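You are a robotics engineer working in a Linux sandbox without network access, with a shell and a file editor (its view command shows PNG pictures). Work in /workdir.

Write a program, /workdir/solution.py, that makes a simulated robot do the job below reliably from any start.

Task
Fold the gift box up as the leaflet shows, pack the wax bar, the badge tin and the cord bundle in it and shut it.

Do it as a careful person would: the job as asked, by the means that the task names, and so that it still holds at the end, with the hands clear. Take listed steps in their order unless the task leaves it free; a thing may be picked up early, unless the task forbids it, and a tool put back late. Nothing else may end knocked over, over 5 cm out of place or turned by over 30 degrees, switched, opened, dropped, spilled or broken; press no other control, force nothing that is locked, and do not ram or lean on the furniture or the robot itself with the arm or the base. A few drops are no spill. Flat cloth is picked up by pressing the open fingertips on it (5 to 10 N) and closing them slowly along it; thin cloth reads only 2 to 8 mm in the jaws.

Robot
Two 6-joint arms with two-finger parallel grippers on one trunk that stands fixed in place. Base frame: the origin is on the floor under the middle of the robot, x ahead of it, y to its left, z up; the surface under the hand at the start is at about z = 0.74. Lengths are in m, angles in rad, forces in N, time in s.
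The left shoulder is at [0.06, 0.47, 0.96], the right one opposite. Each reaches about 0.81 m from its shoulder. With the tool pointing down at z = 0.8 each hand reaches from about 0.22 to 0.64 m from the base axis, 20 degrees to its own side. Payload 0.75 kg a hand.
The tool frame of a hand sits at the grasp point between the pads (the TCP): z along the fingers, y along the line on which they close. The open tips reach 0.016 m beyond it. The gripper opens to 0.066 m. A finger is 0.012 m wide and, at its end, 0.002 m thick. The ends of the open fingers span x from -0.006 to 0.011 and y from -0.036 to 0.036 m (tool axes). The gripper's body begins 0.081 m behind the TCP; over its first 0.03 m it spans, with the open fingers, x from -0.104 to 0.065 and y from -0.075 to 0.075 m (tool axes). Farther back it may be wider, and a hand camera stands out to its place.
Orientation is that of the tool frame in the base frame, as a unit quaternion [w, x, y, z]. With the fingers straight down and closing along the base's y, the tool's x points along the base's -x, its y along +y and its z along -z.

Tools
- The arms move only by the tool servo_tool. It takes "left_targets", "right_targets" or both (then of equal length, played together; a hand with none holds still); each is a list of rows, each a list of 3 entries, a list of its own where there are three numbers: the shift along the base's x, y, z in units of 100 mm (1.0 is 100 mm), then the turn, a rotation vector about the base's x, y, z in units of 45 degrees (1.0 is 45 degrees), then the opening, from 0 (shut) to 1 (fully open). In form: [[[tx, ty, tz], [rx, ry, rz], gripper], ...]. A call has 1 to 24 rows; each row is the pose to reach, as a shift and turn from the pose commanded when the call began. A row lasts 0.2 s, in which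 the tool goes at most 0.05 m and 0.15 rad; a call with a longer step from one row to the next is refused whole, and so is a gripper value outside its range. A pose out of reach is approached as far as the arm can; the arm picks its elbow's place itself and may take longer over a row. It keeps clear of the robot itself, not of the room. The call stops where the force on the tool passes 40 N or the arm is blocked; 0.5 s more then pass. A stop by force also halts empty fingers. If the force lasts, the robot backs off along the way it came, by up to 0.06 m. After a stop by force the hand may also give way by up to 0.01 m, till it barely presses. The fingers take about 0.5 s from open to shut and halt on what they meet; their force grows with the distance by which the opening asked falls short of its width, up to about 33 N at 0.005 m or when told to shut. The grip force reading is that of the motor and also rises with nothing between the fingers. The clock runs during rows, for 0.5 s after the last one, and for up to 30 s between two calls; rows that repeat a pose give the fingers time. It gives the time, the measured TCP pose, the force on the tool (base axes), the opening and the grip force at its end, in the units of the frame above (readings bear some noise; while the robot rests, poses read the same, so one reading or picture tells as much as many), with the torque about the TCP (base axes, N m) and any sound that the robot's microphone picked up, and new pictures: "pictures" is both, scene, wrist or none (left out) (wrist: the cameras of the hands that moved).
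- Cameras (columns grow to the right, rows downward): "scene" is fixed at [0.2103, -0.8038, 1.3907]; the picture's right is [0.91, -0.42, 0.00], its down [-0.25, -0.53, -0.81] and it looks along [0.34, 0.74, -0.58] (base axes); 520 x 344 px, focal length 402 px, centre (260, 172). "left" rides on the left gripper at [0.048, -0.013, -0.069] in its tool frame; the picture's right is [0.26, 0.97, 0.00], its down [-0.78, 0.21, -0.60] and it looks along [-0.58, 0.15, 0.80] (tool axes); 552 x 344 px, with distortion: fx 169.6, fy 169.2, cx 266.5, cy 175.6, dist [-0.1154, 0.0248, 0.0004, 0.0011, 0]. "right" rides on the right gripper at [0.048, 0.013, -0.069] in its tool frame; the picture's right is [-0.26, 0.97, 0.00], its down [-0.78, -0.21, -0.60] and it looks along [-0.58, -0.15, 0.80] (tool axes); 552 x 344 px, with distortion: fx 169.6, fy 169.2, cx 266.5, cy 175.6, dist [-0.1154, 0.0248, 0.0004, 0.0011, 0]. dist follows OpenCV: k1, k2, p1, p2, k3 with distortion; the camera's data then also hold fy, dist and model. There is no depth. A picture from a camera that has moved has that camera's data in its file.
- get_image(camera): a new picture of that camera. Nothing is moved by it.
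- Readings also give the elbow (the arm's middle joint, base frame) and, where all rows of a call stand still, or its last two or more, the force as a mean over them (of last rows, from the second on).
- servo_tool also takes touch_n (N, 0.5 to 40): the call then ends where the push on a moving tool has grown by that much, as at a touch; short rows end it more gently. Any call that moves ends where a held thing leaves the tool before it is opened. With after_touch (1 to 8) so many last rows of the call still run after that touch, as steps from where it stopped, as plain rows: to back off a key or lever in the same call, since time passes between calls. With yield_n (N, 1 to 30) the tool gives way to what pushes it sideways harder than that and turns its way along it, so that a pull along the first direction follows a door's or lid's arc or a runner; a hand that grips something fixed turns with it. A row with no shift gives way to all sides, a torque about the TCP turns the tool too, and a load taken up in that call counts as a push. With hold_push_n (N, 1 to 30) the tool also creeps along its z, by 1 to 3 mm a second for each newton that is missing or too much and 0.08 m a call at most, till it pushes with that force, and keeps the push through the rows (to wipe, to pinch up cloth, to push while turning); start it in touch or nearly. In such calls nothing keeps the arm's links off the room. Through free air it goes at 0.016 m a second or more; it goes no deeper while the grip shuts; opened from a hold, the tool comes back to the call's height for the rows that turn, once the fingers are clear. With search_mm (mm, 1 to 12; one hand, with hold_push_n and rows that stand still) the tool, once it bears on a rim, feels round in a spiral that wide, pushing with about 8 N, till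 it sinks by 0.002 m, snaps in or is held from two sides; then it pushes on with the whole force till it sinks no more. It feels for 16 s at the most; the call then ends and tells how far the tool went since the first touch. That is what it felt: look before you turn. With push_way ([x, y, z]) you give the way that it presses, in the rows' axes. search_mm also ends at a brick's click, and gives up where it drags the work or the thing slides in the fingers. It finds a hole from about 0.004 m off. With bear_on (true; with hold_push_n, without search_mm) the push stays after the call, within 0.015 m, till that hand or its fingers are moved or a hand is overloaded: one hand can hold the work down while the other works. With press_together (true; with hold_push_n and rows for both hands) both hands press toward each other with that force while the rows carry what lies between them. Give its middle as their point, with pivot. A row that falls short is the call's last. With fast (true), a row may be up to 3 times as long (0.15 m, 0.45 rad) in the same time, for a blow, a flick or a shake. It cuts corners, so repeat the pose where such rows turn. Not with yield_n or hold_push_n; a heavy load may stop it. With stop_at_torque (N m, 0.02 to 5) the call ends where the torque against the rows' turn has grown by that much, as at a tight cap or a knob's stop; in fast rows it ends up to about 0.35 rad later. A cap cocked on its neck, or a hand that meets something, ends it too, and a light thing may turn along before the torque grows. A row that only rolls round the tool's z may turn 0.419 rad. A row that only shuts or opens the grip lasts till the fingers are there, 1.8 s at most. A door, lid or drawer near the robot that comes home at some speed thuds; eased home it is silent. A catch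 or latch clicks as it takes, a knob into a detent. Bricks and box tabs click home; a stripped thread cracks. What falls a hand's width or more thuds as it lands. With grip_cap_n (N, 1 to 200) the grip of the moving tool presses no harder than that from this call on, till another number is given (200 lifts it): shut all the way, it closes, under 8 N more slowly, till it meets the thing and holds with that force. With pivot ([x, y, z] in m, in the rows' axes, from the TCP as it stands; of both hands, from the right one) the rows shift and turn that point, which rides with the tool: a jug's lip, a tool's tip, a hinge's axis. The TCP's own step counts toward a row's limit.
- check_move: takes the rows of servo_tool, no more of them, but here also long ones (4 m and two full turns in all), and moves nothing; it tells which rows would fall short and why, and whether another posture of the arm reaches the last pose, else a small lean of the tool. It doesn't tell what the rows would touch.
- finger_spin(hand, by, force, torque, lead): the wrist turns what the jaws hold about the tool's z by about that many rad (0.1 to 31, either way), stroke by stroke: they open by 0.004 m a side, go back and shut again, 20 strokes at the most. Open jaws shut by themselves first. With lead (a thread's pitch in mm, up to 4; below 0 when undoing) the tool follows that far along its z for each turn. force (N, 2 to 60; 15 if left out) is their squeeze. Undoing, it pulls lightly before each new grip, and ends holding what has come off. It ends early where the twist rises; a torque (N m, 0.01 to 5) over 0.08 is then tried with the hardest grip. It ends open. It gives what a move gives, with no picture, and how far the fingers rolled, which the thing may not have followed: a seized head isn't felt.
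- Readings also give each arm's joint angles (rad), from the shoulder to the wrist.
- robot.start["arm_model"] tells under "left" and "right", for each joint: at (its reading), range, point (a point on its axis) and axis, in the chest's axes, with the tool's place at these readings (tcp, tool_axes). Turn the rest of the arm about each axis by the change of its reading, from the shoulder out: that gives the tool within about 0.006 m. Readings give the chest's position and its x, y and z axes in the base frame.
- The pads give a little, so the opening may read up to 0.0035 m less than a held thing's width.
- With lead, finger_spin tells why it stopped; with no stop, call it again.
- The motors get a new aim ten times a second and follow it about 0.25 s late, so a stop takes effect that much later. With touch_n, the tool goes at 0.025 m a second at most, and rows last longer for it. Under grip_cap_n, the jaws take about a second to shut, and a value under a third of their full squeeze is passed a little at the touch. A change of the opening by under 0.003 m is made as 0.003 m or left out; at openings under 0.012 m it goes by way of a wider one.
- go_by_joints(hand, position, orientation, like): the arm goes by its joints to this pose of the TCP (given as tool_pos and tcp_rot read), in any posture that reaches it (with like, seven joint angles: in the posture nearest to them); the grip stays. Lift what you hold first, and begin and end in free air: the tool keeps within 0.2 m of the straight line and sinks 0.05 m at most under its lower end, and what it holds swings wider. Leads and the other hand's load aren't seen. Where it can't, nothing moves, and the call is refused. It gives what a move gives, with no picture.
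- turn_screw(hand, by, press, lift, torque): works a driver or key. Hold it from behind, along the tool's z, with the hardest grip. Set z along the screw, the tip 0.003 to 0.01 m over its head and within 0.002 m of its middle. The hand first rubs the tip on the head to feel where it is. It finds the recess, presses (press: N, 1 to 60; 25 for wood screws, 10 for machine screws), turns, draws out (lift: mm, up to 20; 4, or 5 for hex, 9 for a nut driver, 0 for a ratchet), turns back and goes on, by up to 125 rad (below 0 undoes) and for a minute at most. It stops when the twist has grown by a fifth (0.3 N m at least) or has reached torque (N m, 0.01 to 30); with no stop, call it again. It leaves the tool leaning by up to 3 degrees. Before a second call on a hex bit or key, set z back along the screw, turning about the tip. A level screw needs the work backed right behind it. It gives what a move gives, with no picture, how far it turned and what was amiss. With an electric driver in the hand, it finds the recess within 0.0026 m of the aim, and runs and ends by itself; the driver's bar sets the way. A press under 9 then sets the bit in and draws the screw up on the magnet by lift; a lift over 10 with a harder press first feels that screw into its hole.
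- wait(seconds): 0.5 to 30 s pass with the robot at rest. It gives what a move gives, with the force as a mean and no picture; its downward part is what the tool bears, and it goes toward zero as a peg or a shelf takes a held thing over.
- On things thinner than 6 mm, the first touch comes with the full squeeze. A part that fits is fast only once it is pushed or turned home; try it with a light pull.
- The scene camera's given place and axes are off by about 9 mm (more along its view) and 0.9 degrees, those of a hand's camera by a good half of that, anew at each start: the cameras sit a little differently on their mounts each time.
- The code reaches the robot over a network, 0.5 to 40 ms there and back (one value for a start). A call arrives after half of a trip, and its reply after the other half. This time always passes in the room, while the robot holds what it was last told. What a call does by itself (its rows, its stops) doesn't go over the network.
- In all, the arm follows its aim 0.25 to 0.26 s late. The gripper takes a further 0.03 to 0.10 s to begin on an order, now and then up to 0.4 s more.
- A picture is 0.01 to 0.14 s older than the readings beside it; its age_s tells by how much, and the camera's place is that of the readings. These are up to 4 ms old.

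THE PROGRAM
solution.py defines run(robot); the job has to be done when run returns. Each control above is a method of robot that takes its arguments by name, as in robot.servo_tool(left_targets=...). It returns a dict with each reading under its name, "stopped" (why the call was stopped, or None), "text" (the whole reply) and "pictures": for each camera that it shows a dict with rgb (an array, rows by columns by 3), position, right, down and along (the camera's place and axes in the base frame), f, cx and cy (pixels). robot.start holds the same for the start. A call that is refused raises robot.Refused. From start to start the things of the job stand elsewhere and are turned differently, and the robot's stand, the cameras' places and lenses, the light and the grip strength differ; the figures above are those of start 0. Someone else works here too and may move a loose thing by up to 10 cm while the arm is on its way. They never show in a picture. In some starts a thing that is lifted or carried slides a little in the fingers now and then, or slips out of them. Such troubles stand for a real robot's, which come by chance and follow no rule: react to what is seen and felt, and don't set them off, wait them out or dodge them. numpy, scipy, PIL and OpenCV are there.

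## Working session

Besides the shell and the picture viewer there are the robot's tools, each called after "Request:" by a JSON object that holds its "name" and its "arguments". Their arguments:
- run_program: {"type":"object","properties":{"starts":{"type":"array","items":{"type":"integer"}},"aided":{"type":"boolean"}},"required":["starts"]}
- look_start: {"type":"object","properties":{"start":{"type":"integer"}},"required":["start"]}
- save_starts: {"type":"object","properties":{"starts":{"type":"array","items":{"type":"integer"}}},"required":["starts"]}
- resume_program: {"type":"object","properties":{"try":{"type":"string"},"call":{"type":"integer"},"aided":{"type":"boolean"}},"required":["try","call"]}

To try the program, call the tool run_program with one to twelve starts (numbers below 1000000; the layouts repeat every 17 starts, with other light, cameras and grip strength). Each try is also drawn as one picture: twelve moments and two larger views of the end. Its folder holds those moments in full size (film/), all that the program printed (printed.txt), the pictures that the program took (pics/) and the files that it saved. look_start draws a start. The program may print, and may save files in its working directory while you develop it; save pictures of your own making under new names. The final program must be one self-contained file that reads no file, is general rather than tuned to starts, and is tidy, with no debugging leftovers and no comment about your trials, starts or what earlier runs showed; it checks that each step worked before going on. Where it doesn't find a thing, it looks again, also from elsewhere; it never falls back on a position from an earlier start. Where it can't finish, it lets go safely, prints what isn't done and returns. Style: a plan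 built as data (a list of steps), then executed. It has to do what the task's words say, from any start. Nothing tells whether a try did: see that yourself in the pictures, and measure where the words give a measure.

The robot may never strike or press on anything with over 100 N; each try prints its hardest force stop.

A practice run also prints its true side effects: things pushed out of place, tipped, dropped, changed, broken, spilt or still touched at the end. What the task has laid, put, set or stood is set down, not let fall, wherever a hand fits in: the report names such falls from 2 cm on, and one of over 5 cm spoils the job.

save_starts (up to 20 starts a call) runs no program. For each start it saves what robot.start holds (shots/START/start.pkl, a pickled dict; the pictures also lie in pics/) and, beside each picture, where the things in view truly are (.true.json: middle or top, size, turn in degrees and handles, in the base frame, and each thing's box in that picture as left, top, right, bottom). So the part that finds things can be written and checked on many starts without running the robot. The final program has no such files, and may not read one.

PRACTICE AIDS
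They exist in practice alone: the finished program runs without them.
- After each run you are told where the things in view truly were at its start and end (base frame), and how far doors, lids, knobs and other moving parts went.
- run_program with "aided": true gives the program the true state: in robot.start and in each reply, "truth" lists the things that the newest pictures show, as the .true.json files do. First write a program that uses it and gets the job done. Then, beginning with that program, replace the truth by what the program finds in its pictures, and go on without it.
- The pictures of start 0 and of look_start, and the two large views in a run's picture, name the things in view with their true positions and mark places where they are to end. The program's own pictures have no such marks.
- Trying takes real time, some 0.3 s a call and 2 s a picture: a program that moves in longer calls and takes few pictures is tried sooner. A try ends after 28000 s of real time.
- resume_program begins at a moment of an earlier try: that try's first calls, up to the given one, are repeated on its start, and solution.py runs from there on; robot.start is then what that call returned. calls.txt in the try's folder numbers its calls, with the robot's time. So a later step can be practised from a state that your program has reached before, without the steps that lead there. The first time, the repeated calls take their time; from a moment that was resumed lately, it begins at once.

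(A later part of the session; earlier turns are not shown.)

Request:
{"name": "run_program", "arguments": {"starts": [3,4,5,12,13,14,15,16,1,6], "aided": true}}

```text
start 3: the program ran to its end; ended at 1782 s after 805 calls; force stops 0; side effects: none; picture: runs/059_start3/film.png
truly, at the start (base frame, m): gift box middle [0.429, -0.108, 0.741], turned -167.0 degrees; wax bar middle [0.587, 0.271, 0.749], turned 76.0 degrees; gift box inside top [0.43, -0.11, 0.743], turned -167.0 degrees; badge tin middle [0.638, 0.165, 0.749], turned 11.0 degrees; cord bundle middle [0.559, 0.081, 0.749], turned -19.0 degrees; gift box right side middle [0.33, -0.13, 0.741], turned to -0.0 degrees (shut 90.0, open 0.0); gift box right back ear middle [0.353, -0.234, 0.741], turned to 0.0 degrees (shut 90.0, open 0.0); gift box right front ear middle [0.306, -0.025, 0.741], turned to -0.0 degrees (shut 90.0, open 0.0); gift box back wall middle [0.453, -0.213, 0.741], turned to -0.0 degrees (shut 90.0, open 0.0); gift box front wall middle [0.406, -0.003, 0.741], turned to -0.0 degrees (shut 90.0, open 0.0); gift box wall top middle [0.399, 0.025, 0.741], turned to -0.0 degrees (shut 90.0, open 0.0); gift box inner wall middle [0.393, 0.053, 0.741], turned to 0.0 degrees (shut 90.0, open 0.0); gift box right lid wing middle [0.386, -0.335, 0.741], turned to 0.0 degrees (shut 90.0, open 0.0); gift box left side middle [0.529, -0.086, 0.741], turned to -0.0 degrees (shut 90.0, open 0.0); gift box lid middle [0.475, -0.312, 0.741], turned to 0.0 degrees (shut 90.0, open 0.0); gift box left back ear middle [0.552, -0.19, 0.741], turned to 0.0 degrees (shut 90.0, open 0.0)
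truly, at the end (base frame, m): gift box inside top [0.351, -0.021, 0.743], turned 180.0 degrees; gift box back wall middle [0.351, -0.102, 0.767], turned to 87.6 degrees (shut 90.0, open 0.0); gift box wall top middle [0.352, 0.059, 0.793], turned to 80.1 degrees (shut 90.0, open 0.0); gift box front wall middle [0.352, 0.062, 0.767], turned to 89.5 degrees (shut 90.0, open 0.0); gift box inner wall middle [0.352, 0.055, 0.768], turned to 99.0 degrees (shut 90.0, open 0.0); gift box lid flap middle [0.352, 0.051, 0.768], turned to 86.2 degrees (shut 90.0, open 0.0); gift box lid middle [0.351, -0.027, 0.791], turned to 93.6 degrees (shut 90.0, open 0.0); gift box right lid wing middle [0.28, -0.024, 0.771], turned to 92.8 degrees (shut 90.0, open 0.0); gift box right side middle [0.275, -0.019, 0.767], turned to 89.6 degrees (shut 90.0, open 0.0); gift box left side middle [0.428, -0.02, 0.767], turned to 89.6 degrees (shut 90.0, open 0.0)
truly, parts that move: gift box right side turns from 90 (shut) to 0 (open) degrees: -0 at the start, -0 to 148.3 on the way, 89.6 at the end; gift box right back ear turns from 90 (shut) to 0 (open) degrees: 0 at the start, -27.8 to 143.5 on the way, 90 at the end; gift box right front ear turns from 90 (shut) to 0 (open) degrees: -0 at the start, -27.8 to 155.1 on the way, 89.6 at the end; gift box back wall turns from 90 (shut) to 0 (open) degrees: -0 at the start, -1.1 to 90.5 on the way, 87.6 at the end; gift box front wall turns from 90 (shut) to 0 (open) degrees: -0 at the start, -1.5 to 90.5 on the way, 89.5 at the end; gift box wall top turns from 90 (shut) to 0 (open) degrees: -0 at the start, -0.3 to 98.1 on the way, 80.1 at the end; gift box inner wall turns from 90 (shut) to 0 (open) degrees: 0 at the start, 0 to 109.7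 on the way, 99 at the end; gift box right lid wing turns from 90 (shut) to 0 (open) degrees: 0 at the start, 0 to 156.2 on the way, 92.8 at the end
#805 snap | 351,-20,180 
END call 805 real 1757s s+=90 be+=90 fe+=90 back=88 front=90 rim=80 inner=99 w+=93 s-=90 lid=94 be-=90 w-=91 flap=86 fe-=90

start 4: the program ran to its end; ended at 1849 s after 835 calls; force stops 1, the hardest at 48 N; side effects: none; picture: runs/059_start4/film.png
truly, at the start (base frame, m): gift box middle [0.466, -0.209, 0.741], turned 177.0 degrees; wax bar middle [0.666, 0.118, 0.749], turned -81.0 degrees; gift box inside top [0.466, -0.211, 0.743], turned 177.0 degrees; badge tin middle [0.52, 0.055, 0.749], turned -130.0 degrees; cord bundle middle [0.564, 0.171, 0.749], turned 136.0 degrees; gift box right side middle [0.364, -0.203, 0.741], turned to -0.0 degrees (shut 90.0, open 0.0); gift box right back ear middle [0.359, -0.31, 0.741], turned to 0.0 degrees (shut 90.0, open 0.0); gift box right front ear middle [0.37, -0.096, 0.741], turned to -0.0 degrees (shut 90.0, open 0.0); gift box back wall middle [0.461, -0.316, 0.741], turned to -0.0 degrees (shut 90.0, open 0.0); gift box front wall middle [0.472, -0.102, 0.741], turned to -0.0 degrees (shut 90.0, open 0.0); gift box wall top middle [0.474, -0.073, 0.741], turned to -0.0 degrees (shut 90.0, open 0.0); gift box inner wall middle [0.475, -0.044, 0.741], turned to 0.0 degrees (shut 90.0, open 0.0); gift box left side middle [0.568, -0.214, 0.741], turned to -0.0 degrees (shut 90.0, open 0.0); gift box right lid wing middle [0.364, -0.416, 0.741], turned to 0.0 degrees (shut 90.0, open 0.0); gift box lid middle [0.455, -0.418, 0.741], turned to 0.0 degrees (shut 90.0, open 0.0); gift box left back ear middle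 [0.563, -0.321, 0.741], turned to 0.0 degrees (shut 90.0, open 0.0)
truly, at the end (base frame, m): gift box inside top [0.332, -0.016, 0.743], turned -180.0 degrees; gift box back wall middle [0.333, -0.097, 0.767], turned to 87.5 degrees (shut 90.0, open 0.0); gift box wall top middle [0.332, 0.064, 0.793], turned to 80.4 degrees (shut 90.0, open 0.0); gift box front wall middle [0.332, 0.068, 0.767], turned to 89.5 degrees (shut 90.0, open 0.0); gift box inner wall middle [0.332, 0.061, 0.768], turned to 98.7 degrees (shut 90.0, open 0.0); gift box lid flap middle [0.332, 0.056, 0.771], turned to 87.0 degrees (shut 90.0, open 0.0); gift box lid middle [0.332, -0.021, 0.792], turned to 92.8 degrees (shut 90.0, open 0.0); gift box right lid wing middle [0.261, -0.018, 0.772], turned to 93.0 degrees (shut 90.0, open 0.0); gift box right side middle [0.256, -0.014, 0.767], turned to 89.5 degrees (shut 90.0, open 0.0); gift box left side middle [0.409, -0.014, 0.767], turned to 89.6 degrees (shut 90.0, open 0.0)
truly, parts that move: gift box right side turns from 90 (shut) to 0 (open) degrees: -0 at the start, -0 to 150.6 on the way, 89.5 at the end; gift box right back ear turns from 90 (shut) to 0 (open) degrees: 0 at the start, -36.7 to 142.6 on the way, 89.6 at the end; gift box right front ear turns from 90 (shut) to 0 (open) degrees: -0 at the start, -36.3 to 154.7 on the way, 89.6 at the end; gift box back wall turns from 90 (shut) to 0 (open) degrees: -0 at the start, -1.2 to 90.5 on the way, 87.5 at the end; gift box front wall turns from 90 (shut) to 0 (open) degrees: -0 at the start, -1.7 to 90.5 on the way, 89.5 at the end; gift box wall top turns from 90 (shut) to 0 (open) degrees: -0 at the start, -0.3 to 97.7 on the way, 80.4 at the end; gift box inner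 wall turns from 90 (shut) to 0 (open) degrees: 0 at the start, 0 to 110.3 on the way, 98.7 at the end; gift box left side turns from 90 (shut) to 0 (open) degrees: -0 at the start, -0 to 161.2 on the way, 89.6 at the end
#835 snap | 332,-14,-180 
END call 835 real 1835s s+=90 be+=90 fe+=90 back=88 front=90 rim=80 inner=99 s-=90 w+=93 lid=93 be-=90 fe-=90 w-=90 flap=87

start 5: the program ran to its end; ended at 1808 s after 815 calls; force stops 0; side effects: none; picture: runs/059_start5/film.png
truly, at the start (base frame, m): gift box middle [0.433, -0.045, 0.741], turned -159.0 degrees; wax bar middle [0.582, 0.168, 0.749], turned -73.0 degrees; gift box inside top [0.434, -0.047, 0.743], turned -159.0 degrees; badge tin middle [0.663, 0.242, 0.749], turned 155.0 degrees; cord bundle middle [0.347, 0.214, 0.749], turned -53.0 degrees; gift box right side middle [0.338, -0.082, 0.741], turned to -0.0 degrees (shut 90.0, open 0.0); gift box right front ear middle [0.299, 0.018, 0.741], turned to -0.0 degrees (shut 90.0, open 0.0); gift box right back ear middle [0.376, -0.182, 0.741], turned to 0.0 degrees (shut 90.0, open 0.0); gift box front wall middle [0.394, 0.055, 0.741], turned to -0.0 degrees (shut 90.0, open 0.0); gift box back wall middle [0.472, -0.146, 0.741], turned to -0.0 degrees (shut 90.0, open 0.0); gift box wall top middle [0.384, 0.082, 0.741], turned to -0.0 degrees (shut 90.0, open 0.0); gift box inner wall middle [0.374, 0.108, 0.741], turned to 0.0 degrees (shut 90.0, open 0.0); gift box left side middle [0.528, -0.009, 0.741], turned to -0.0 degrees (shut 90.0, open 0.0); gift box left front ear middle [0.49, 0.092, 0.741], turned to -0.0 degrees (shut 90.0, open 0.0); gift box right lid wing middle [0.424, -0.277, 0.741], turned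 to 0.0 degrees (shut 90.0, open 0.0); gift box left back ear middle [0.567, -0.108, 0.741], turned to 0.0 degrees (shut 90.0, open 0.0)
truly, at the end (base frame, m): gift box inside top [0.344, -0.02, 0.743], turned 180.0 degrees; gift box back wall middle [0.343, -0.101, 0.767], turned to 87.6 degrees (shut 90.0, open 0.0); gift box wall top middle [0.344, 0.061, 0.793], turned to 80.4 degrees (shut 90.0, open 0.0); gift box front wall middle [0.344, 0.064, 0.767], turned to 89.5 degrees (shut 90.0, open 0.0); gift box inner wall middle [0.344, 0.057, 0.768], turned to 98.7 degrees (shut 90.0, open 0.0); gift box lid flap middle [0.344, 0.052, 0.768], turned to 86.2 degrees (shut 90.0, open 0.0); gift box lid middle [0.344, -0.025, 0.791], turned to 93.6 degrees (shut 90.0, open 0.0); gift box right lid wing middle [0.274, -0.022, 0.771], turned to 96.0 degrees (shut 90.0, open 0.0); gift box right side middle [0.267, -0.018, 0.767], turned to 89.6 degrees (shut 90.0, open 0.0); gift box left side middle [0.42, -0.018, 0.767], turned to 89.6 degrees (shut 90.0, open 0.0)
truly, parts that move: gift box right side turns from 90 (shut) to 0 (open) degrees: -0 at the start, -0 to 152.6 on the way, 89.6 at the end; gift box right front ear turns from 90 (shut) to 0 (open) degrees: -0 at the start, -19.6 to 154.8 on the way, 89.6 at the end; gift box right back ear turns from 90 (shut) to 0 (open) degrees: 0 at the start, -43.9 to 143 on the way, 89.8 at the end; gift box front wall turns from 90 (shut) to 0 (open) degrees: -0 at the start, -2.1 to 90.6 on the way, 89.5 at the end; gift box back wall turns from 90 (shut) to 0 (open) degrees: -0 at the start, -2 to 90.5 on the way, 87.6 at the end; gift box wall top turns from 90 (shut) to 0 (open) degrees: -0 at the start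, -0.2 to 98.2 on the way, 80.4 at the end; gift box inner wall turns from 90 (shut) to 0 (open) degrees: 0 at the start, 0 to 109.7 on the way, 98.7 at the end; gift box left side turns from 90 (shut) to 0 (open) degrees: -0 at the start, -0 to 154.4 on the way, 89.6 at the end
#815 snap | 344,-18,180 
END call 815 real 1812s s+=90 fe+=90 be+=90 front=90 back=88 rim=80 inner=99 s-=90 fe-=90 w+=96 be-=90 lid=94 w-=90 flap=86

start 12: the program ran to its end; ended at 1800 s after 812 calls; force stops 0; side effects: none; picture: runs/059_start12/film.png
truly, at the start (base frame, m): gift box middle [0.346, -0.157, 0.741], turned 150.0 degrees; wax bar middle [0.614, 0.215, 0.749], turned -120.0 degrees; gift box inside top [0.345, -0.159, 0.743], turned 150.0 degrees; badge tin middle [0.58, 0.065, 0.749], turned -73.0 degrees; cord bundle middle [0.472, 0.221, 0.749], turned 105.0 degrees; gift box right side middle [0.258, -0.106, 0.741], turned to -0.0 degrees (shut 90.0, open 0.0); gift box front wall middle [0.4, -0.064, 0.741], turned to -0.0 degrees (shut 90.0, open 0.0); gift box right front ear middle [0.312, -0.013, 0.741], turned to -0.0 degrees (shut 90.0, open 0.0); gift box wall top middle [0.414, -0.039, 0.741], turned to -0.0 degrees (shut 90.0, open 0.0); gift box left side middle [0.435, -0.208, 0.741], turned to -0.0 degrees (shut 90.0, open 0.0); gift box back wall middle [0.292, -0.25, 0.741], turned to -0.0 degrees (shut 90.0, open 0.0); gift box inner wall middle [0.428, -0.015, 0.741], turned to 0.0 degrees (shut 90.0, open 0.0); gift box right back ear middle [0.204, -0.199, 0.741], turned to 0.0 degrees (shut 90.0, open 0.0); gift box left front ear middle [0.488, -0.115, 0.741], turned to -0.0 degrees (shut 90.0, open 0.0); gift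 box left back ear middle [0.381, -0.301, 0.741], turned to 0.0 degrees (shut 90.0, open 0.0); gift box lid middle [0.241, -0.339, 0.741], turned to 0.0 degrees (shut 90.0, open 0.0)
truly, at the end (base frame, m): gift box inside top [0.342, -0.017, 0.743], turned 178.0 degrees; gift box back wall middle [0.339, -0.098, 0.767], turned to 87.6 degrees (shut 90.0, open 0.0); gift box wall top middle [0.345, 0.063, 0.793], turned to 80.1 degrees (shut 90.0, open 0.0); gift box front wall middle [0.345, 0.066, 0.767], turned to 89.5 degrees (shut 90.0, open 0.0); gift box inner wall middle [0.345, 0.059, 0.768], turned to 99.0 degrees (shut 90.0, open 0.0); gift box lid flap middle [0.345, 0.054, 0.77], turned to 86.7 degrees (shut 90.0, open 0.0); gift box lid middle [0.342, -0.023, 0.792], turned to 93.1 degrees (shut 90.0, open 0.0); gift box left lid wing middle [0.414, -0.022, 0.772], turned to 89.9 degrees (shut 90.0, open 0.0); gift box right lid wing middle [0.272, -0.017, 0.772], turned to 95.1 degrees (shut 90.0, open 0.0); gift box left side middle [0.419, -0.018, 0.767], turned to 89.6 degrees (shut 90.0, open 0.0); gift box right side middle [0.266, -0.013, 0.767], turned to 89.6 degrees (shut 90.0, open 0.0)
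truly, parts that move: gift box right side turns from 90 (shut) to 0 (open) degrees: -0 at the start, -0 to 157 on the way, 89.6 at the end; gift box front wall turns from 90 (shut) to 0 (open) degrees: -0 at the start, -3.2 to 90.5 on the way, 89.5 at the end; gift box right front ear turns from 90 (shut) to 0 (open) degrees: -0 at the start, -58.5 to 155.6 on the way, 89.6 at the end; gift box wall top turns from 90 (shut) to 0 (open) degrees: -0 at the start, -0.2 to 98.1 on the way, 80.1 at the end; gift box left side turns from 90 (shut) to 0 (open) degrees: -0 at the start, -0 to 159.8 on the way, 89.6 at the end; gift box back wall turns from 90 (shut) to 0 (open) degrees: -0 at the start, -4.2 to 90.5 on the way, 87.6 at the end; gift box inner wall turns from 90 (shut) to 0 (open) degrees: 0 at the start, 0 to 110.3 on the way, 99 at the end; gift box right back ear turns from 90 (shut) to 0 (open) degrees: 0 at the start, -58.9 to 143 on the way, 89.7 at the end
#812 snap | 342,-16,178 
END call 812 real 1889s s+=90 front=90 fe+=90 rim=80 s-=90 back=88 inner=99 be+=90 fe-=90 be-=90 lid=93 w+=95 w-=90 flap=87

start 13: the program ran to its end; ended at 1761 s after 804 calls; force stops 0; side effects: none; picture: runs/059_start13/film.png
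truly, at the start (base frame, m): gift box middle [0.445, -0.093, 0.741], turned 144.0 degrees; wax bar middle [0.514, 0.246, 0.749], turned 92.0 degrees; gift box inside top [0.444, -0.095, 0.743], turned 144.0 degrees; badge tin middle [0.352, 0.265, 0.749], turned 135.0 degrees; cord bundle middle [0.679, 0.251, 0.749], turned -61.0 degrees; gift box right side middle [0.362, -0.034, 0.741], turned to -0.0 degrees (shut 90.0, open 0.0); gift box right back ear middle [0.3, -0.121, 0.741], turned to 0.0 degrees (shut 90.0, open 0.0); gift box back wall middle [0.383, -0.18, 0.741], turned to -0.0 degrees (shut 90.0, open 0.0); gift box right front ear middle [0.425, 0.054, 0.741], turned to -0.0 degrees (shut 90.0, open 0.0); gift box front wall middle [0.508, -0.006, 0.741], turned to -0.0 degrees (shut 90.0, open 0.0); gift box right lid wing middle [0.247, -0.213, 0.741], turned to 0.0 degrees (shut 90.0, open 0.0); gift box wall top middle [0.524, 0.018, 0.741], turned to -0.0 degrees (shut 90.0, open 0.0); gift box left side middle [0.528, -0.153, 0.741], turned to -0.0 degrees (shut 90.0, open 0.0); gift box lid middle [0.323, -0.263, 0.741], turned to 0.0 degrees (shut 90.0, open 0.0); gift box inner wall middle [0.541, 0.041, 0.741], turned to 0.0 degrees (shut 90.0, open 0.0); gift box left back ear middle [0.466, -0.239, 0.741], turned to 0.0 degrees (shut 90.0, open 0.0)
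truly, at the end (base frame, m): gift box middle [0.339, -0.015, 0.741], turned -178.0 degrees; gift box inside top [0.339, -0.017, 0.743], turned -178.0 degrees; gift box back wall middle [0.341, -0.098, 0.767], turned to 88.2 degrees (shut 90.0, open 0.0); gift box wall top middle [0.336, 0.063, 0.793], turned to 80.2 degrees (shut 90.0, open 0.0); gift box front wall middle [0.336, 0.066, 0.767], turned to 89.5 degrees (shut 90.0, open 0.0); gift box inner wall middle [0.337, 0.059, 0.768], turned to 98.8 degrees (shut 90.0, open 0.0); gift box lid flap middle [0.337, 0.055, 0.765], turned to 85.6 degrees (shut 90.0, open 0.0); gift box lid middle [0.339, -0.022, 0.789], turned to 94.3 degrees (shut 90.0, open 0.0); gift box right lid wing middle [0.268, -0.022, 0.769], turned to 92.6 degrees (shut 90.0, open 0.0); gift box right side middle [0.262, -0.018, 0.767], turned to 89.6 degrees (shut 90.0, open 0.0); gift box left side middle [0.415, -0.013, 0.767], turned to 89.6 degrees (shut 90.0, open 0.0)
truly, parts that move: gift box right side turns from 90 (shut) to 0 (open) degrees: -0 at the start, -0 to 149.9 on the way, 89.6 at the end; gift box right back ear turns from 90 (shut) to 0 (open) degrees: 0 at the start, -34.2 to 143.5 on the way, 90 at the end; gift box back wall turns from 90 (shut) to 0 (open) degrees: -0 at the start, -4.7 to 90.5 on the way, 88.2 at the end; gift box right front ear turns from 90 (shut) to 0 (open) degrees: -0 at the start, -33.7 to 155.3 on the way, 89.6 at the end; gift box front wall turns from 90 (shut) to 0 (open) degrees: -0 at the start, -1.4 to 90.9 on the way, 89.5 at the end; gift box right lid wing turns from 90 (shut) to 0 (open) degrees: 0 at the start, 0 to 157 on the way, 92.6 at the end; gift box wall top turns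 from 90 (shut) to 0 (open) degrees: -0 at the start, -0.2 to 98.2 on the way, 80.2 at the end; gift box left side turns from 90 (shut) to 0 (open) degrees: -0 at the start, -0.1 to 159.8 on the way, 89.6 at the end
#804 snap | 339,-15,-178 
END call 804 real 1748s s+=90 be+=90 back=88 fe+=90 front=90 w+=93 rim=80 s-=90 lid=94 inner=99 be-=90 w-=90 flap=86 fe-=90

start 14: the program ran to its end; ended at 1792 s after 815 calls; force stops 0; side effects: none; picture: runs/059_start14/film.png
truly, at the start (base frame, m): gift box middle [0.511, -0.243, 0.741], turned 39.0 degrees; wax bar middle [0.534, 0.239, 0.749], turned 61.0 degrees; gift box inside top [0.51, -0.242, 0.743], turned 39.0 degrees; badge tin middle [0.41, 0.098, 0.749], turned -92.0 degrees; cord bundle middle [0.634, 0.075, 0.749], turned -144.0 degrees; gift box left back ear middle [0.365, -0.225, 0.741], turned to 0.0 degrees (shut 90.0, open 0.0); gift box left lid wing middle [0.306, -0.137, 0.741], turned to 0.0 degrees (shut 90.0, open 0.0); gift box back wall middle [0.444, -0.16, 0.741], turned to -0.0 degrees (shut 90.0, open 0.0); gift box left side middle [0.432, -0.308, 0.741], turned to -0.0 degrees (shut 90.0, open 0.0); gift box lid middle [0.379, -0.081, 0.741], turned to 0.0 degrees (shut 90.0, open 0.0); gift box right back ear middle [0.523, -0.096, 0.741], turned to 0.0 degrees (shut 90.0, open 0.0); gift box lid flap middle [0.317, -0.006, 0.741], turned to 0.0 degrees (shut 90.0, open 0.0); gift box right lid wing middle [0.448, -0.021, 0.741], turned to 0.0 degrees (shut 90.0, open 0.0); gift box left front ear middle [0.501, -0.391, 0.741], turned to -0.0 degrees (shut 90.0, open 0.0); gift box right side middle [0.591, -0.179, 0.741], turned to -0.0 degrees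 (shut 90.0, open 0.0); gift box front wall middle [0.579, -0.326, 0.741], turned to -0.0 degrees (shut 90.0, open 0.0)
truly, at the end (base frame, m): gift box inside top [0.335, -0.011, 0.743], turned 178.0 degrees; gift box back wall middle [0.332, -0.092, 0.767], turned to 87.7 degrees (shut 90.0, open 0.0); gift box wall top middle [0.339, 0.069, 0.793], turned to 79.8 degrees (shut 90.0, open 0.0); gift box front wall middle [0.339, 0.072, 0.767], turned to 89.5 degrees (shut 90.0, open 0.0); gift box inner wall middle [0.338, 0.065, 0.768], turned to 99.3 degrees (shut 90.0, open 0.0); gift box lid flap middle [0.338, 0.061, 0.766], turned to 85.3 degrees (shut 90.0, open 0.0); gift box lid middle [0.335, -0.017, 0.79], turned to 94.5 degrees (shut 90.0, open 0.0); gift box left side middle [0.412, -0.013, 0.767], turned to 89.7 degrees (shut 90.0, open 0.0); gift box right side middle [0.259, -0.006, 0.767], turned to 89.7 degrees (shut 90.0, open 0.0)
truly, parts that move: gift box left back ear turns from 90 (shut) to 0 (open) degrees: 0 at the start, -34.9 to 143.2 on the way, 89.6 at the end; gift box left lid wing turns from 90 (shut) to 0 (open) degrees: 0 at the start, 0 to 158.2 on the way, 89.9 at the end; gift box back wall turns from 90 (shut) to 0 (open) degrees: -0 at the start, -2.7 to 90.5 on the way, 87.7 at the end; gift box left side turns from 90 (shut) to 0 (open) degrees: -0 at the start, -0 to 150 on the way, 89.7 at the end; gift box lid turns from 90 (shut) to 0 (open) degrees: 0 at the start, -0.5 to 94.5 on the way, 94.5 at the end; gift box right back ear turns from 90 (shut) to 0 (open) degrees: 0 at the start, -27.8 to 143.3 on the way, 89.6 at the end; gift box lid flap turns from 90 (shut) to 0 (open) degrees: 0 at the start, 0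 to 120 on the way, 85.3 at the end; gift box right lid wing turns from 90 (shut) to 0 (open) degrees: 0 at the start, 0 to 158.4 on the way, 93.4 at the end
#815 snap | 335,-9,178 
END call 815 real 1785s be-=90 w-=90 back=88 s-=90 lid=94 be+=90 flap=85 w+=93 fe-=90 s+=90 front=90 fe+=90 rim=80 inner=99

start 15: the program ran to its end; ended at 2085 s after 955 calls; force stops 0; side effects: none; picture: runs/059_start15/film.png
truly, at the start (base frame, m): gift box middle [0.495, -0.318, 0.741], turned 154.0 degrees; wax bar middle [0.409, -0.106, 0.749], turned -104.0 degrees; gift box inside top [0.494, -0.32, 0.743], turned 154.0 degrees; badge tin middle [0.557, 0.117, 0.749], turned 6.0 degrees; cord bundle middle [0.549, -0.011, 0.749], turned -70.0 degrees; gift box right side middle [0.403, -0.274, 0.741], turned to -0.0 degrees (shut 90.0, open 0.0); gift box right back ear middle [0.357, -0.37, 0.741], turned to 0.0 degrees (shut 90.0, open 0.0); gift box back wall middle [0.448, -0.415, 0.741], turned to -0.0 degrees (shut 90.0, open 0.0); gift box right front ear middle [0.45, -0.177, 0.741], turned to -0.0 degrees (shut 90.0, open 0.0); gift box right lid wing middle [0.32, -0.47, 0.741], turned to 0.0 degrees (shut 90.0, open 0.0); gift box front wall middle [0.542, -0.222, 0.741], turned to -0.0 degrees (shut 90.0, open 0.0); gift box lid middle [0.404, -0.507, 0.741], turned to 0.0 degrees (shut 90.0, open 0.0); gift box left side middle [0.587, -0.363, 0.741], turned to -0.0 degrees (shut 90.0, open 0.0); gift box left back ear middle [0.54, -0.459, 0.741], turned to 0.0 degrees (shut 90.0, open 0.0); gift box wall top middle [0.554, -0.196, 0.741], turned to -0.0 degrees (shut 90.0, open 0.0); gift box inner wall middle [0.567, -0.17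, 0.741], turned to 0.0 degrees (shut 90.0, open 0.0)
truly, at the end (base frame, m): gift box inside top [0.335, -0.013, 0.743], turned 179.0 degrees; gift box back wall middle [0.334, -0.094, 0.767], turned to 87.6 degrees (shut 90.0, open 0.0); gift box wall top middle [0.336, 0.067, 0.793], turned to 80.4 degrees (shut 90.0, open 0.0); gift box front wall middle [0.336, 0.07, 0.767], turned to 89.5 degrees (shut 90.0, open 0.0); gift box inner wall middle [0.336, 0.063, 0.768], turned to 98.6 degrees (shut 90.0, open 0.0); gift box lid flap middle [0.336, 0.058, 0.769], turned to 86.6 degrees (shut 90.0, open 0.0); gift box lid middle [0.335, -0.019, 0.791], turned to 93.2 degrees (shut 90.0, open 0.0); gift box right lid wing middle [0.264, -0.015, 0.772], turned to 93.9 degrees (shut 90.0, open 0.0); gift box left side middle [0.412, -0.013, 0.767], turned to 89.6 degrees (shut 90.0, open 0.0); gift box right side middle [0.258, -0.011, 0.767], turned to 89.6 degrees (shut 90.0, open 0.0)
truly, parts that move: gift box right side turns from 90 (shut) to 0 (open) degrees: -0 at the start, -0 to 149.1 on the way, 89.6 at the end; gift box right back ear turns from 90 (shut) to 0 (open) degrees: 0 at the start, -31.1 to 142.8 on the way, 89.6 at the end; gift box back wall turns from 90 (shut) to 0 (open) degrees: -0 at the start, -1.3 to 90.5 on the way, 87.6 at the end; gift box right front ear turns from 90 (shut) to 0 (open) degrees: -0 at the start, -30.6 to 155.1 on the way, 89.6 at the end; gift box right lid wing turns from 90 (shut) to 0 (open) degrees: 0 at the start, 0 to 158.3 on the way, 93.9 at the end; gift box front wall turns from 90 (shut) to 0 (open) degrees: -0 at the start, -2.2 to 90.9 on the way, 89.5 at the end; gift box lid turns from 90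 (shut) to 0 (open) degrees: 0 at the start, -0.4 to 93.2 on the way, 93.2 at the end; gift box left side turns from 90 (shut) to 0 (open) degrees: -0 at the start, -0 to 154.9 on the way, 89.6 at the end
#955 snap | 335,-12,179 
END call 955 real 2029s s+=90 be+=90 back=88 fe+=90 w+=94 front=90 lid=93 s-=90 be-=90 rim=80 inner=99 fe-=90 w-=90 flap=87

start 16: the program ran to its end; ended at 1908 s after 857 calls; force stops 1, the hardest at 45 N; side effects: none; picture: runs/059_start16/film.png
truly, at the start (base frame, m): gift box middle [0.506, -0.274, 0.741], turned -151.0 degrees; wax bar middle [0.426, 0.028, 0.749], turned -105.0 degrees; gift box inside top [0.506, -0.275, 0.743], turned -151.0 degrees; badge tin middle [0.591, -0.029, 0.749], turned 50.0 degrees; cord bundle middle [0.471, 0.211, 0.749], turned -173.0 degrees; gift box right side middle [0.416, -0.323, 0.741], turned to -0.0 degrees (shut 90.0, open 0.0); gift box right front ear middle [0.364, -0.228, 0.741], turned to -0.0 degrees (shut 90.0, open 0.0); gift box front wall middle [0.454, -0.18, 0.741], turned to -0.0 degrees (shut 90.0, open 0.0); gift box wall top middle [0.44, -0.154, 0.741], turned to -0.0 degrees (shut 90.0, open 0.0); gift box right back ear middle [0.467, -0.416, 0.741], turned to 0.0 degrees (shut 90.0, open 0.0); gift box inner wall middle [0.426, -0.129, 0.741], turned to 0.0 degrees (shut 90.0, open 0.0); gift box back wall middle [0.557, -0.368, 0.741], turned to -0.0 degrees (shut 90.0, open 0.0); gift box left side middle [0.595, -0.224, 0.741], turned to -0.0 degrees (shut 90.0, open 0.0); gift box left front ear middle [0.543, -0.13, 0.741], turned to -0.0 degrees (shut 90.0, open 0.0); gift box right lid wing middle [0.527, -0.504, 0.741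], turned to 0.0 degrees (shut 90.0, open 0.0); gift box left back ear middle [0.646, -0.318, 0.741], turned to 0.0 degrees (shut 90.0, open 0.0)
truly, at the end (base frame, m): gift box middle [0.339, 0.0, 0.741], turned 178.0 degrees; gift box inside top [0.339, -0.001, 0.743], turned 178.0 degrees; gift box wall top middle [0.343, 0.079, 0.793], turned to 80.6 degrees (shut 90.0, open 0.0); gift box back wall middle [0.336, -0.082, 0.767], turned to 87.6 degrees (shut 90.0, open 0.0); gift box front wall middle [0.343, 0.082, 0.767], turned to 89.5 degrees (shut 90.0, open 0.0); gift box inner wall middle [0.343, 0.075, 0.768], turned to 98.5 degrees (shut 90.0, open 0.0); gift box lid flap middle [0.342, 0.071, 0.769], turned to 86.5 degrees (shut 90.0, open 0.0); gift box lid middle [0.339, -0.007, 0.791], turned to 93.3 degrees (shut 90.0, open 0.0); gift box right lid wing middle [0.269, -0.001, 0.772], turned to 93.9 degrees (shut 90.0, open 0.0); gift box right side middle [0.263, 0.004, 0.767], turned to 89.6 degrees (shut 90.0, open 0.0); gift box left side middle [0.416, -0.003, 0.767], turned to 89.6 degrees (shut 90.0, open 0.0)
truly, parts that move: gift box right side turns from 90 (shut) to 0 (open) degrees: -0 at the start, -0 to 152.3 on the way, 89.6 at the end; gift box right front ear turns from 90 (shut) to 0 (open) degrees: -0 at the start, -42.8 to 155.3 on the way, 89.6 at the end; gift box front wall turns from 90 (shut) to 0 (open) degrees: -0 at the start, -1.8 to 90.6 on the way, 89.5 at the end; gift box wall top turns from 90 (shut) to 0 (open) degrees: -0 at the start, -0.2 to 98.1 on the way, 80.6 at the end; gift box right back ear turns from 90 (shut) to 0 (open) degrees: 0 at the start, -43.3 to 143.2 on the way, 89.8 at the end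; gift box inner wall turns from 90 (shut) to 0 (open) degrees: 0 at the start, 0 to 109.5 on the way, 98.5 at the end; gift box back wall turns from 90 (shut) to 0 (open) degrees: -0 at the start, -1.1 to 90.5 on the way, 87.6 at the end; gift box left side turns from 90 (shut) to 0 (open) degrees: -0 at the start, -0 to 159.2 on the way, 89.6 at the end
#857 snap | 339,0,178 
END call 857 real 1861s s+=90 fe+=90 front=90 rim=81 be+=90 inner=98 back=88 s-=90 fe-=90 w+=94 be-=90 lid=93 w-=90 flap=86

start 1: the program ran to its end; ended at 1800 s after 805 calls; force stops 1, the hardest at 40 N; side effects: none; picture: runs/059_start1/film.png
truly, at the start (base frame, m): gift box middle [0.537, -0.285, 0.741], turned -167.0 degrees; wax bar middle [0.542, 0.015, 0.749], turned 114.0 degrees; gift box inside top [0.537, -0.287, 0.743], turned -167.0 degrees; badge tin middle [0.385, 0.133, 0.749], turned -59.0 degrees; cord bundle middle [0.522, 0.12, 0.749], turned -1.0 degrees; gift box right front ear middle [0.414, -0.203, 0.741], turned to -0.0 degrees (shut 90.0, open 0.0); gift box inner wall middle [0.501, -0.125, 0.741], turned to 0.0 degrees (shut 90.0, open 0.0); gift box right side middle [0.437, -0.308, 0.741], turned to -0.0 degrees (shut 90.0, open 0.0); gift box wall top middle [0.507, -0.152, 0.741], turned to -0.0 degrees (shut 90.0, open 0.0); gift box front wall middle [0.513, -0.181, 0.741], turned to -0.0 degrees (shut 90.0, open 0.0); gift box right back ear middle [0.46, -0.412, 0.741], turned to 0.0 degrees (shut 90.0, open 0.0); gift box back wall middle [0.56, -0.39, 0.741], turned to -0.0 degrees (shut 90.0, open 0.0); gift box left front ear middle [0.613, -0.158, 0.741], turned to -0.0 degrees (shut 90.0, open 0.0); gift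 box left side middle [0.636, -0.263, 0.741], turned to -0.0 degrees (shut 90.0, open 0.0)
truly, at the end (base frame, m): gift box middle [0.346, -0.018, 0.741], turned -179.0 degrees; gift box inside top [0.346, -0.02, 0.743], turned -179.0 degrees; gift box back wall middle [0.347, -0.101, 0.767], turned to 87.6 degrees (shut 90.0, open 0.0); gift box wall top middle [0.345, 0.06, 0.793], turned to 80.1 degrees (shut 90.0, open 0.0); gift box front wall middle [0.345, 0.064, 0.767], turned to 89.5 degrees (shut 90.0, open 0.0); gift box inner wall middle [0.345, 0.057, 0.768], turned to 99.0 degrees (shut 90.0, open 0.0); gift box lid flap middle [0.345, 0.052, 0.77], turned to 86.6 degrees (shut 90.0, open 0.0); gift box lid middle [0.346, -0.025, 0.791], turned to 93.1 degrees (shut 90.0, open 0.0); gift box right lid wing middle [0.277, -0.023, 0.772], turned to 96.2 degrees (shut 90.0, open 0.0); gift box right side middle [0.27, -0.019, 0.767], turned to 89.6 degrees (shut 90.0, open 0.0); gift box left side middle [0.423, -0.017, 0.767], turned to 89.6 degrees (shut 90.0, open 0.0)
truly, parts that move: gift box right front ear turns from 90 (shut) to 0 (open) degrees: -0 at the start, -25.4 to 155.7 on the way, 89.6 at the end; gift box inner wall turns from 90 (shut) to 0 (open) degrees: 0 at the start, 0 to 109.8 on the way, 99 at the end; gift box right side turns from 90 (shut) to 0 (open) degrees: -0 at the start, -0 to 147.1 on the way, 89.6 at the end; gift box wall top turns from 90 (shut) to 0 (open) degrees: -0 at the start, -0.2 to 97.6 on the way, 80.1 at the end; gift box front wall turns from 90 (shut) to 0 (open) degrees: -0 at the start, -2.6 to 90.6 on the way, 89.5 at the end; gift box right back ear turns from 90 (shut) to 0 (open) degrees: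 0 at the start, -25.7 to 143.1 on the way, 89.9 at the end; gift box back wall turns from 90 (shut) to 0 (open) degrees: -0 at the start, -1.2 to 90.5 on the way, 87.6 at the end; gift box left front ear turns from 90 (shut) to 0 (open) degrees: -0 at the start, -31 to 154.6 on the way, 89.6 at the end
#805 snap | 346,-18,-179 
END call 805 real 1807s fe+=90 inner=99 s+=90 rim=80 front=90 be+=90 back=88 fe-=90 s-=90 be-=90 lid=93 w-=90 w+=96 flap=87

start 6: the program ran to its end; ended at 1844 s after 837 calls; force stops 0; side effects: none; picture: runs/059_start6/film.png
truly, at the start (base frame, m): gift box middle [0.464, -0.199, 0.741], turned -162.0 degrees; wax bar middle [0.6, 0.045, 0.749], turned 42.0 degrees; gift box inside top [0.465, -0.2, 0.743], turned -162.0 degrees; badge tin middle [0.47, 0.078, 0.749], turned 171.0 degrees; cord bundle middle [0.649, -0.109, 0.749], turned -67.0 degrees; gift box inner wall middle [0.413, -0.042, 0.741], turned to 0.0 degrees (shut 90.0, open 0.0); gift box wall top middle [0.422, -0.069, 0.741], turned to -0.0 degrees (shut 90.0, open 0.0); gift box right side middle [0.367, -0.23, 0.741], turned to -0.0 degrees (shut 90.0, open 0.0); gift box right back ear middle [0.4, -0.332, 0.741], turned to 0.0 degrees (shut 90.0, open 0.0); gift box front wall middle [0.431, -0.097, 0.741], turned to -0.0 degrees (shut 90.0, open 0.0); gift box back wall middle [0.497, -0.301, 0.741], turned to -0.0 degrees (shut 90.0, open 0.0); gift box right front ear middle [0.334, -0.128, 0.741], turned to -0.0 degrees (shut 90.0, open 0.0); gift box left front ear middle [0.528, -0.065, 0.741], turned to -0.0 degrees (shut 90.0, open 0.0); gift box left side middle [0.562, -0.167, 0.741], turned to -0.0 degrees (shut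 90.0, open 0.0); gift box right lid wing middle [0.443, -0.429, 0.741], turned to 0.0 degrees (shut 90.0, open 0.0); gift box left back ear middle [0.594, -0.269, 0.741], turned to 0.0 degrees (shut 90.0, open 0.0)
truly, at the end (base frame, m): gift box inside top [0.334, -0.01, 0.743], turned 179.0 degrees; gift box back wall middle [0.333, -0.091, 0.767], turned to 87.6 degrees (shut 90.0, open 0.0); gift box wall top middle [0.335, 0.07, 0.793], turned to 80.4 degrees (shut 90.0, open 0.0); gift box front wall middle [0.335, 0.074, 0.767], turned to 89.5 degrees (shut 90.0, open 0.0); gift box inner wall middle [0.335, 0.067, 0.768], turned to 98.7 degrees (shut 90.0, open 0.0); gift box lid flap middle [0.335, 0.062, 0.769], turned to 86.5 degrees (shut 90.0, open 0.0); gift box lid middle [0.334, -0.015, 0.791], turned to 93.3 degrees (shut 90.0, open 0.0); gift box right lid wing middle [0.262, -0.011, 0.772], turned to 89.0 degrees (shut 90.0, open 0.0); gift box right side middle [0.257, -0.007, 0.767], turned to 89.6 degrees (shut 90.0, open 0.0); gift box left side middle [0.411, -0.009, 0.767], turned to 89.6 degrees (shut 90.0, open 0.0)
truly, parts that move: gift box inner wall turns from 90 (shut) to 0 (open) degrees: 0 at the start, 0 to 109.7 on the way, 98.7 at the end; gift box wall top turns from 90 (shut) to 0 (open) degrees: -0 at the start, -0.3 to 98.1 on the way, 80.4 at the end; gift box right side turns from 90 (shut) to 0 (open) degrees: -0 at the start, -0 to 152.3 on the way, 89.6 at the end; gift box right back ear turns from 90 (shut) to 0 (open) degrees: 0 at the start, -43.3 to 142.9 on the way, 89.7 at the end; gift box front wall turns from 90 (shut) to 0 (open) degrees: -0 at the start, -1.6 to 90.9 on the way, 89.5 at the end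; gift box back wall turns from 90 (shut) to 0 (open) degrees: -0 at the start, -4.2 to 90.5 on the way, 87.6 at the end; gift box right front ear turns from 90 (shut) to 0 (open) degrees: -0 at the start, -42.9 to 154.7 on the way, 89.6 at the end; gift box left front ear turns from 90 (shut) to 0 (open) degrees: -0 at the start, -32.6 to 154.1 on the way, 89.6 at the end
#837 snap | 334,-8,179 
END call 837 real 1873s inner=99 rim=80 s+=90 be+=90 front=90 back=88 fe+=90 fe-=90 s-=90 w+=89 be-=90 lid=93 w-=89 flap=86
```

```bash
cd /workdir && ls runs | tail -12 | tr '\n' ' '; for s in 3 4 5 12 13 14 15 16 1 6; do echo "--- $s"; grep -E '^[a-z]|HALT|REJECTED|FAIL' runs/059_start$s/log.txt | cut -c1-190; sed -n '/== bar/,/== shut/p' runs/059_start$s/log.txt | grep spot | awk '{k=$3; l[k]=$0} END{for(k in l) print l[k]}'; done
```

```text
057_start6 058_start6 059_start1 059_start12 059_start13 059_start14 059_start15 059_start16 059_start3 059_start4 059_start5 059_start6 --- 3
#732 spot cor miss 0.8 at 359,1,85 true 365,2,85 z752 tilt0
#699 spot wax miss 2.5 at 320,68,-5 true 329,69,-4 z753 tilt0
#716 spot bad miss 0.5 at 297,13,53 true 304,11,-18 z752 tilt0
--- 4
#133 281s pry.follow HALT r [-87 2 18] L33 e[0.0 0.0 0.0] F[-1 -1 3] w51.3/0 | 325,-327,161 s-=16 stopped in row 9 (right hand): the force on the tool passed its limit at 48 N (the reading
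stand the sides up: the right arm halted: stopped in row 9 (right hand): the force on the tool passed its limit at 48 N (the readings are from after the stop); the commanded pose is now the 
#205 look r 25/70/15 REJECTED moved[0. 0. 0.] err[22.3 -4.5 -2.7] be+=-17(3) s-=92(86) fe-=-20(-5) be-=-20(-6)
#467 look r 85/27/1 REJECTED moved[0. 0. 0.] err[2.2 3.5 0.9] 
#771 spot cor miss 0.3 at 355,7,-88 true 348,5,89 z752 tilt0
#725 spot wax miss 1.5 at 312,73,1 true 308,69,0 z752 tilt0
#755 spot bad miss 0.4 at 293,16,-44 true 288,11,74 z752 tilt0
--- 5
#752 spot cor miss 0.5 at 365,5,87 true 364,6,86 z752 tilt0
#719 spot wax miss 1.5 at 322,69,-4 true 324,68,-4 z753 tilt0
#736 spot bad miss 0.3 at 299,11,66 true 298,9,-40 z752 tilt0
--- 12
#197 look r 25/73/17 REJECTED moved[0. 0. 0.] err[10.7 -6.6 -2. ] be+=4(-11) s-=92(86) fe-=-20(-6) be-=-20(-6)
#536 look s 180/0/36 REJECTED moved[0. 0. 0.] err[ 64.2  -6.1 -14.4] 
#536 look r 83/-0/38 REJECTED moved[0. 0. 0.] err[ 64.2  -6.1 -14.4] 
#748 spot cor miss 0.3 at 360,1,88 true 367,1,87 z752 tilt0
#716 spot wax miss 1.5 at 320,67,-2 true 325,65,-3 z752 tilt0
#732 spot bad miss 0.3 at 300,12,-70 true 306,9,-76 z752 tilt0
--- 13
#688 look s 143/34/77 REJECTED moved[0. 0. 0.] err[33.4  7.3 -6.6] 
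#728 spot cor miss 0.8 at 332,6,-82 true 325,9,-83 z752 tilt0
#696 spot wax miss 2.2 at 282,62,7 true 275,64,7 z752 tilt0
#712 spot bad miss 1.0 at 268,-1,8 true 263,1,-17 z752 tilt0
--- 14
#748 spot cor miss 0.4 at 355,7,88 true 355,9,87 z752 tilt0
#714 spot wax miss 1.8 at 311,72,-3 true 312,72,-3 z752 tilt0
#732 spot bad miss 0.4 at 292,18,-34 true 294,15,89 z752 tilt0
--- 15
#500 look r 83/47/0 REJECTED moved[0. 0. 0.] err[ 2.  -0.6 -0.3] 
#501 refind FAIL moved[0. 0. 0.] err[ 2.  -0.6 -0.3] 
#565 look s 231/-0/39 REJECTED moved[0. 0. 0.] err[ 74.3  -5.2 -14.3] 
#565 look r 92/-0/40 REJECTED moved[0. 0. 0.] err[ 74.3  -5.2 -14.3] 
#616 look r 94/35/0 REJECTED moved[0. 0. 0.] err[ 1.  -1.4  0.3] 
#634 look r 97/32/0 REJECTED moved[0. 0. 0.] err[ 1.1 -1.7 -0.2] 
#674 look r 98/32/1 REJECTED moved[0. 0. 0.] err[ 0.2 -0.7  0.1] 
#891 spot cor miss 1.0 at 352,2,88 true 352,5,88 z752 tilt0
#859 spot wax miss 2.0 at 313,67,-3 true 312,70,-3 z752 tilt0
#875 spot bad miss 0.7 at 293,10,-58 true 293,12,-15 z752 tilt0
--- 16
#66 142s pry.follow HALT r [87 2 15] L28 e[0.0 0.0 0.0] F[-2 0 4] w44.3/6 | 499,-389,-149 s+=49 stopped in row 9 (right hand): the force on the tool passed its limit at 45 N (the reading
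stand the sides up: the right arm halted: stopped in row 9 (right hand): the force on the tool passed its limit at 45 N (the readings are from after the stop); the commanded pose is now the 
#784 look l 50/15/2 REJECTED moved[0. 0. 0.] err[ 0.6 -3.5 -0.2] 
#791 spot cor miss 0.8 at 360,2,88 true 362,6,86 z752 tilt0
#758 spot wax miss 1.7 at 321,70,-4 true 324,75,-4 z753 tilt0
#775 spot bad miss 0.4 at 297,12,-52 true 299,15,64 z752 tilt0
--- 1
#540 look r 95/42/0 REJECTED moved[0. 0. 0.] err[-3.5  0.8 -0.2] 
#742 spot cor miss 1.1 at 363,3,84 true 367,3,83 z752 tilt0
#692 spot wax miss 2.0 at 321,70,-5 true 326,69,-5 z753 tilt0
#709 spot bad miss 0.6 at 302,15,59 true 306,13,-40 z752 tilt0
--- 6
#477 look r 81/48/0 REJECTED moved[0. 0. 0.] err[ 3.2  3.6 -0.1] 
#478 refind FAIL moved[0. 0. 0.] err[ 3.2  3.6 -0.1] 
#772 spot cor miss 1.2 at 360,2,89 true 357,3,88 z752 tilt0
#740 spot wax miss 1.9 at 318,66,-1 true 315,63,-1 z752 tilt0
#756 spot bad miss 0.6 at 295,10,78 true 292,9,18 z752 tilt0
```

```bash
cd /workdir && python3 w/acts.py 59 15 4 16 | cut -c1-420; ls runs/059_start3 | grep -v '^my_'
```

```text
--- 15
sides 380s L pry(s+15) L pry(s+19) L pry(s+20) L bend(s+69,s-1) drag:484,-327,148 L squash(s+89) L carry:340,-328,162 L pry(s-19) L pry(s-28) L bend(s-70) L squash(s-92) L
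clear 100s sight drag_item sight pick set_down sight drag_item sight pick set_down sight drag_item sight pick set_down
backears 111s carry:342,-1,180(s-90) turn_ear(s+89,be+84,back0,front0,be-84,rim0,inner0)
startfront 163s L pry(rim0,inner6) L pry(rim0,inner7) L pry(rim1,inner10) L pry(rim0,inner18) L
frontears 105s carry:339,4,180(s+88) turn_ear(s+89,back0,fe+91,fe-92)
raise 40s L pull_up(back0,front51,rim0,inner18,lid0)
latch 56s roll_over(inner25,front91,rim8) through(rim74,inner97,s+90,s-91,back0,front89) roll_over(front90,rim80,inner99,back0,CLICK) latch_front
wings 637s drag:307,-30,175 L pry(w-15) L carry:300,-19,-180 L pry(w-27) L pry recognise pry(w-38) L carry:296,-20,-179 L bend(w-70) L squash(w-98) L drag:355,-38,-167 carry:480,-50,-180 L pry(w+20) L carry:483,-50,-180 L pry(w+22) L pry(w+24) L carry:486,-52,-179 L bend(w+25) L carry:484,-54,-180 L pry(w+30) L carry:486,-54,-180 L bend(w+69) L squash(w+94,w-93) L
flap 149s L pry(flap14) L pry(flap17) L pry(flap19) L carry:408,-33,-180 L bend(flap70) L
topack 74s carry:362,6,-179 drag:336,-76,176 carry:328,-15,178 drag:327,41,178
bar 31s sight pick put_in lies_inside
tin 24s sight pick put_in lies_inside
cord 26s sight pick put_in lies_inside
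shut 168s drag:335,-21,179 hold_tray lift_lid(w-90,back8,lid14,s-89) swing_lid(back90,lid62) tuck_flap(back88,lid83,flap94) press_lid(lid93,flap87,back88)
--- 4
sides 479s L pry(s+20) L drag:484,-285,176 L pry(s+28) L bend(s+68) L squash(s+89) L carry:333,-329,162 L pry(s-3) L pry(s-16) !!the right arm halted: stopped in row 9 (right L pry(s-23) L pry(s-24) L bend(s-69) L squash(s-86) L carry:332,-329,162(s-86) L squash(s-95) L
clear 91s sight drag_item sight pick set_down sight drag_item sight pick set_down sight drag_item sight pick set_down
backears 108s carry:333,-1,180(s-90) turn_ear(be+84,front0,back0,inner0,be-84)
startfront 69s L pry(rim1,inner22) L
frontears 92s turn_ear(s+90,fe+90,back0,lid0,fe-91)
raise 39s L pull_up(back0,front51,rim0,inner19)
latch 60s roll_over(s+90,front90,rim6,inner28) through(front90,rim70,inner110) roll_over(rim81,inner99,front90,CLICK) latch_front
wings 418s carry:297,-24,179 L pry(w-21) L pry(w-30) L carry:295,-25,179 L bend(w-70) L squash(w-98) L drag:393,-42,-175 carry:478,-57,179 L pry(w+23) L pry(w+34) L carry:482,-59,180 L bend(w+70) L squash(w+93,w-91) L
flap 129s L pry(flap21) L pry(flap30) L bend(flap70) L
topack 72s carry:398,-2,-177 drag:367,26,173 carry:324,-7,-180 drag:325,41,180
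bar 31s sight pick put_in lies_inside
tin 47s sight pick put_in lies_inside sight pick put_in lies_inside
cord 27s sight pick put_in lies_inside
shut 166s drag:334,-22,-179(flap69) hold_tray lift_lid(lid14,w-90,s+89,s-90) swing_lid(back90,lid61) tuck_flap(lid81,back90,flap96) press_lid(lid93,flap87,back88)
--- 16
sides 474s drag:467,-405,-147 L pry(s+14) L pry(s+21) L pry(s+49) !!the right arm halted: stopped in row 9 (right L pry(s+32) L bend(s+68) L squash(s+90) L carry:348,-316,163(s+89) L pry(s-18) L pry(s-27) L bend(s-69) L squash(s-93) L
clear 102s sight pick set_down sight drag_item sight pick set_down sight drag_item sight pick set_down
backears 109s carry:331,8,-179(s-90) turn_ear(s+90,be+85,front0,inner0,back0,s-90,be-84)
startfront 126s L pry(rim0,inner10) L pry(rim0,inner12) L pry(rim0,inner16) L
frontears 92s turn_ear(fe+92,fe-90)
raise 39s L pull_up(front50,rim2,inner20,back0)
latch 64s roll_over(inner26,s-90,front91,rim9) through(rim70,inner104,front90,back0) roll_over(front90,rim80,inner99,CLICK) latch_front
wings 414s carry:298,-20,-180 L pry(w-19) L pry(w-31) L carry:296,-20,180 L bend(w-70) L squash(w-99) L carry:481,-51,180 L pry(w+24) L pry(w+30) L carry:482,-49,-180 L bend(w+70) L squash(w+94,w-90) L
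flap 186s L pry(flap14) L pry(flap17) L pry(flap20) L pry(flap21) L carry:408,1,-179 L bend(lid0,flap70) L
topack 26s carry:361,23,-179(back-1) drag:336,40,175
bar 31s sight pick put_in lies_inside
tin 29s sight pick put_in lies_inside
cord 26s sight pick put_in(s-89) lies_inside
shut 169s drag:340,-13,177 hold_tray lift_lid(s+90,back12,lid9,w-90) swing_lid(back90,lid60) tuck_flap(lid82,flap93,back87) press_lid(back88,s-89,lid93,flap86)
calls.txt
film
film.png
log.pkl
log.txt
pics
printed.txt
solution.py
states.pkl
```

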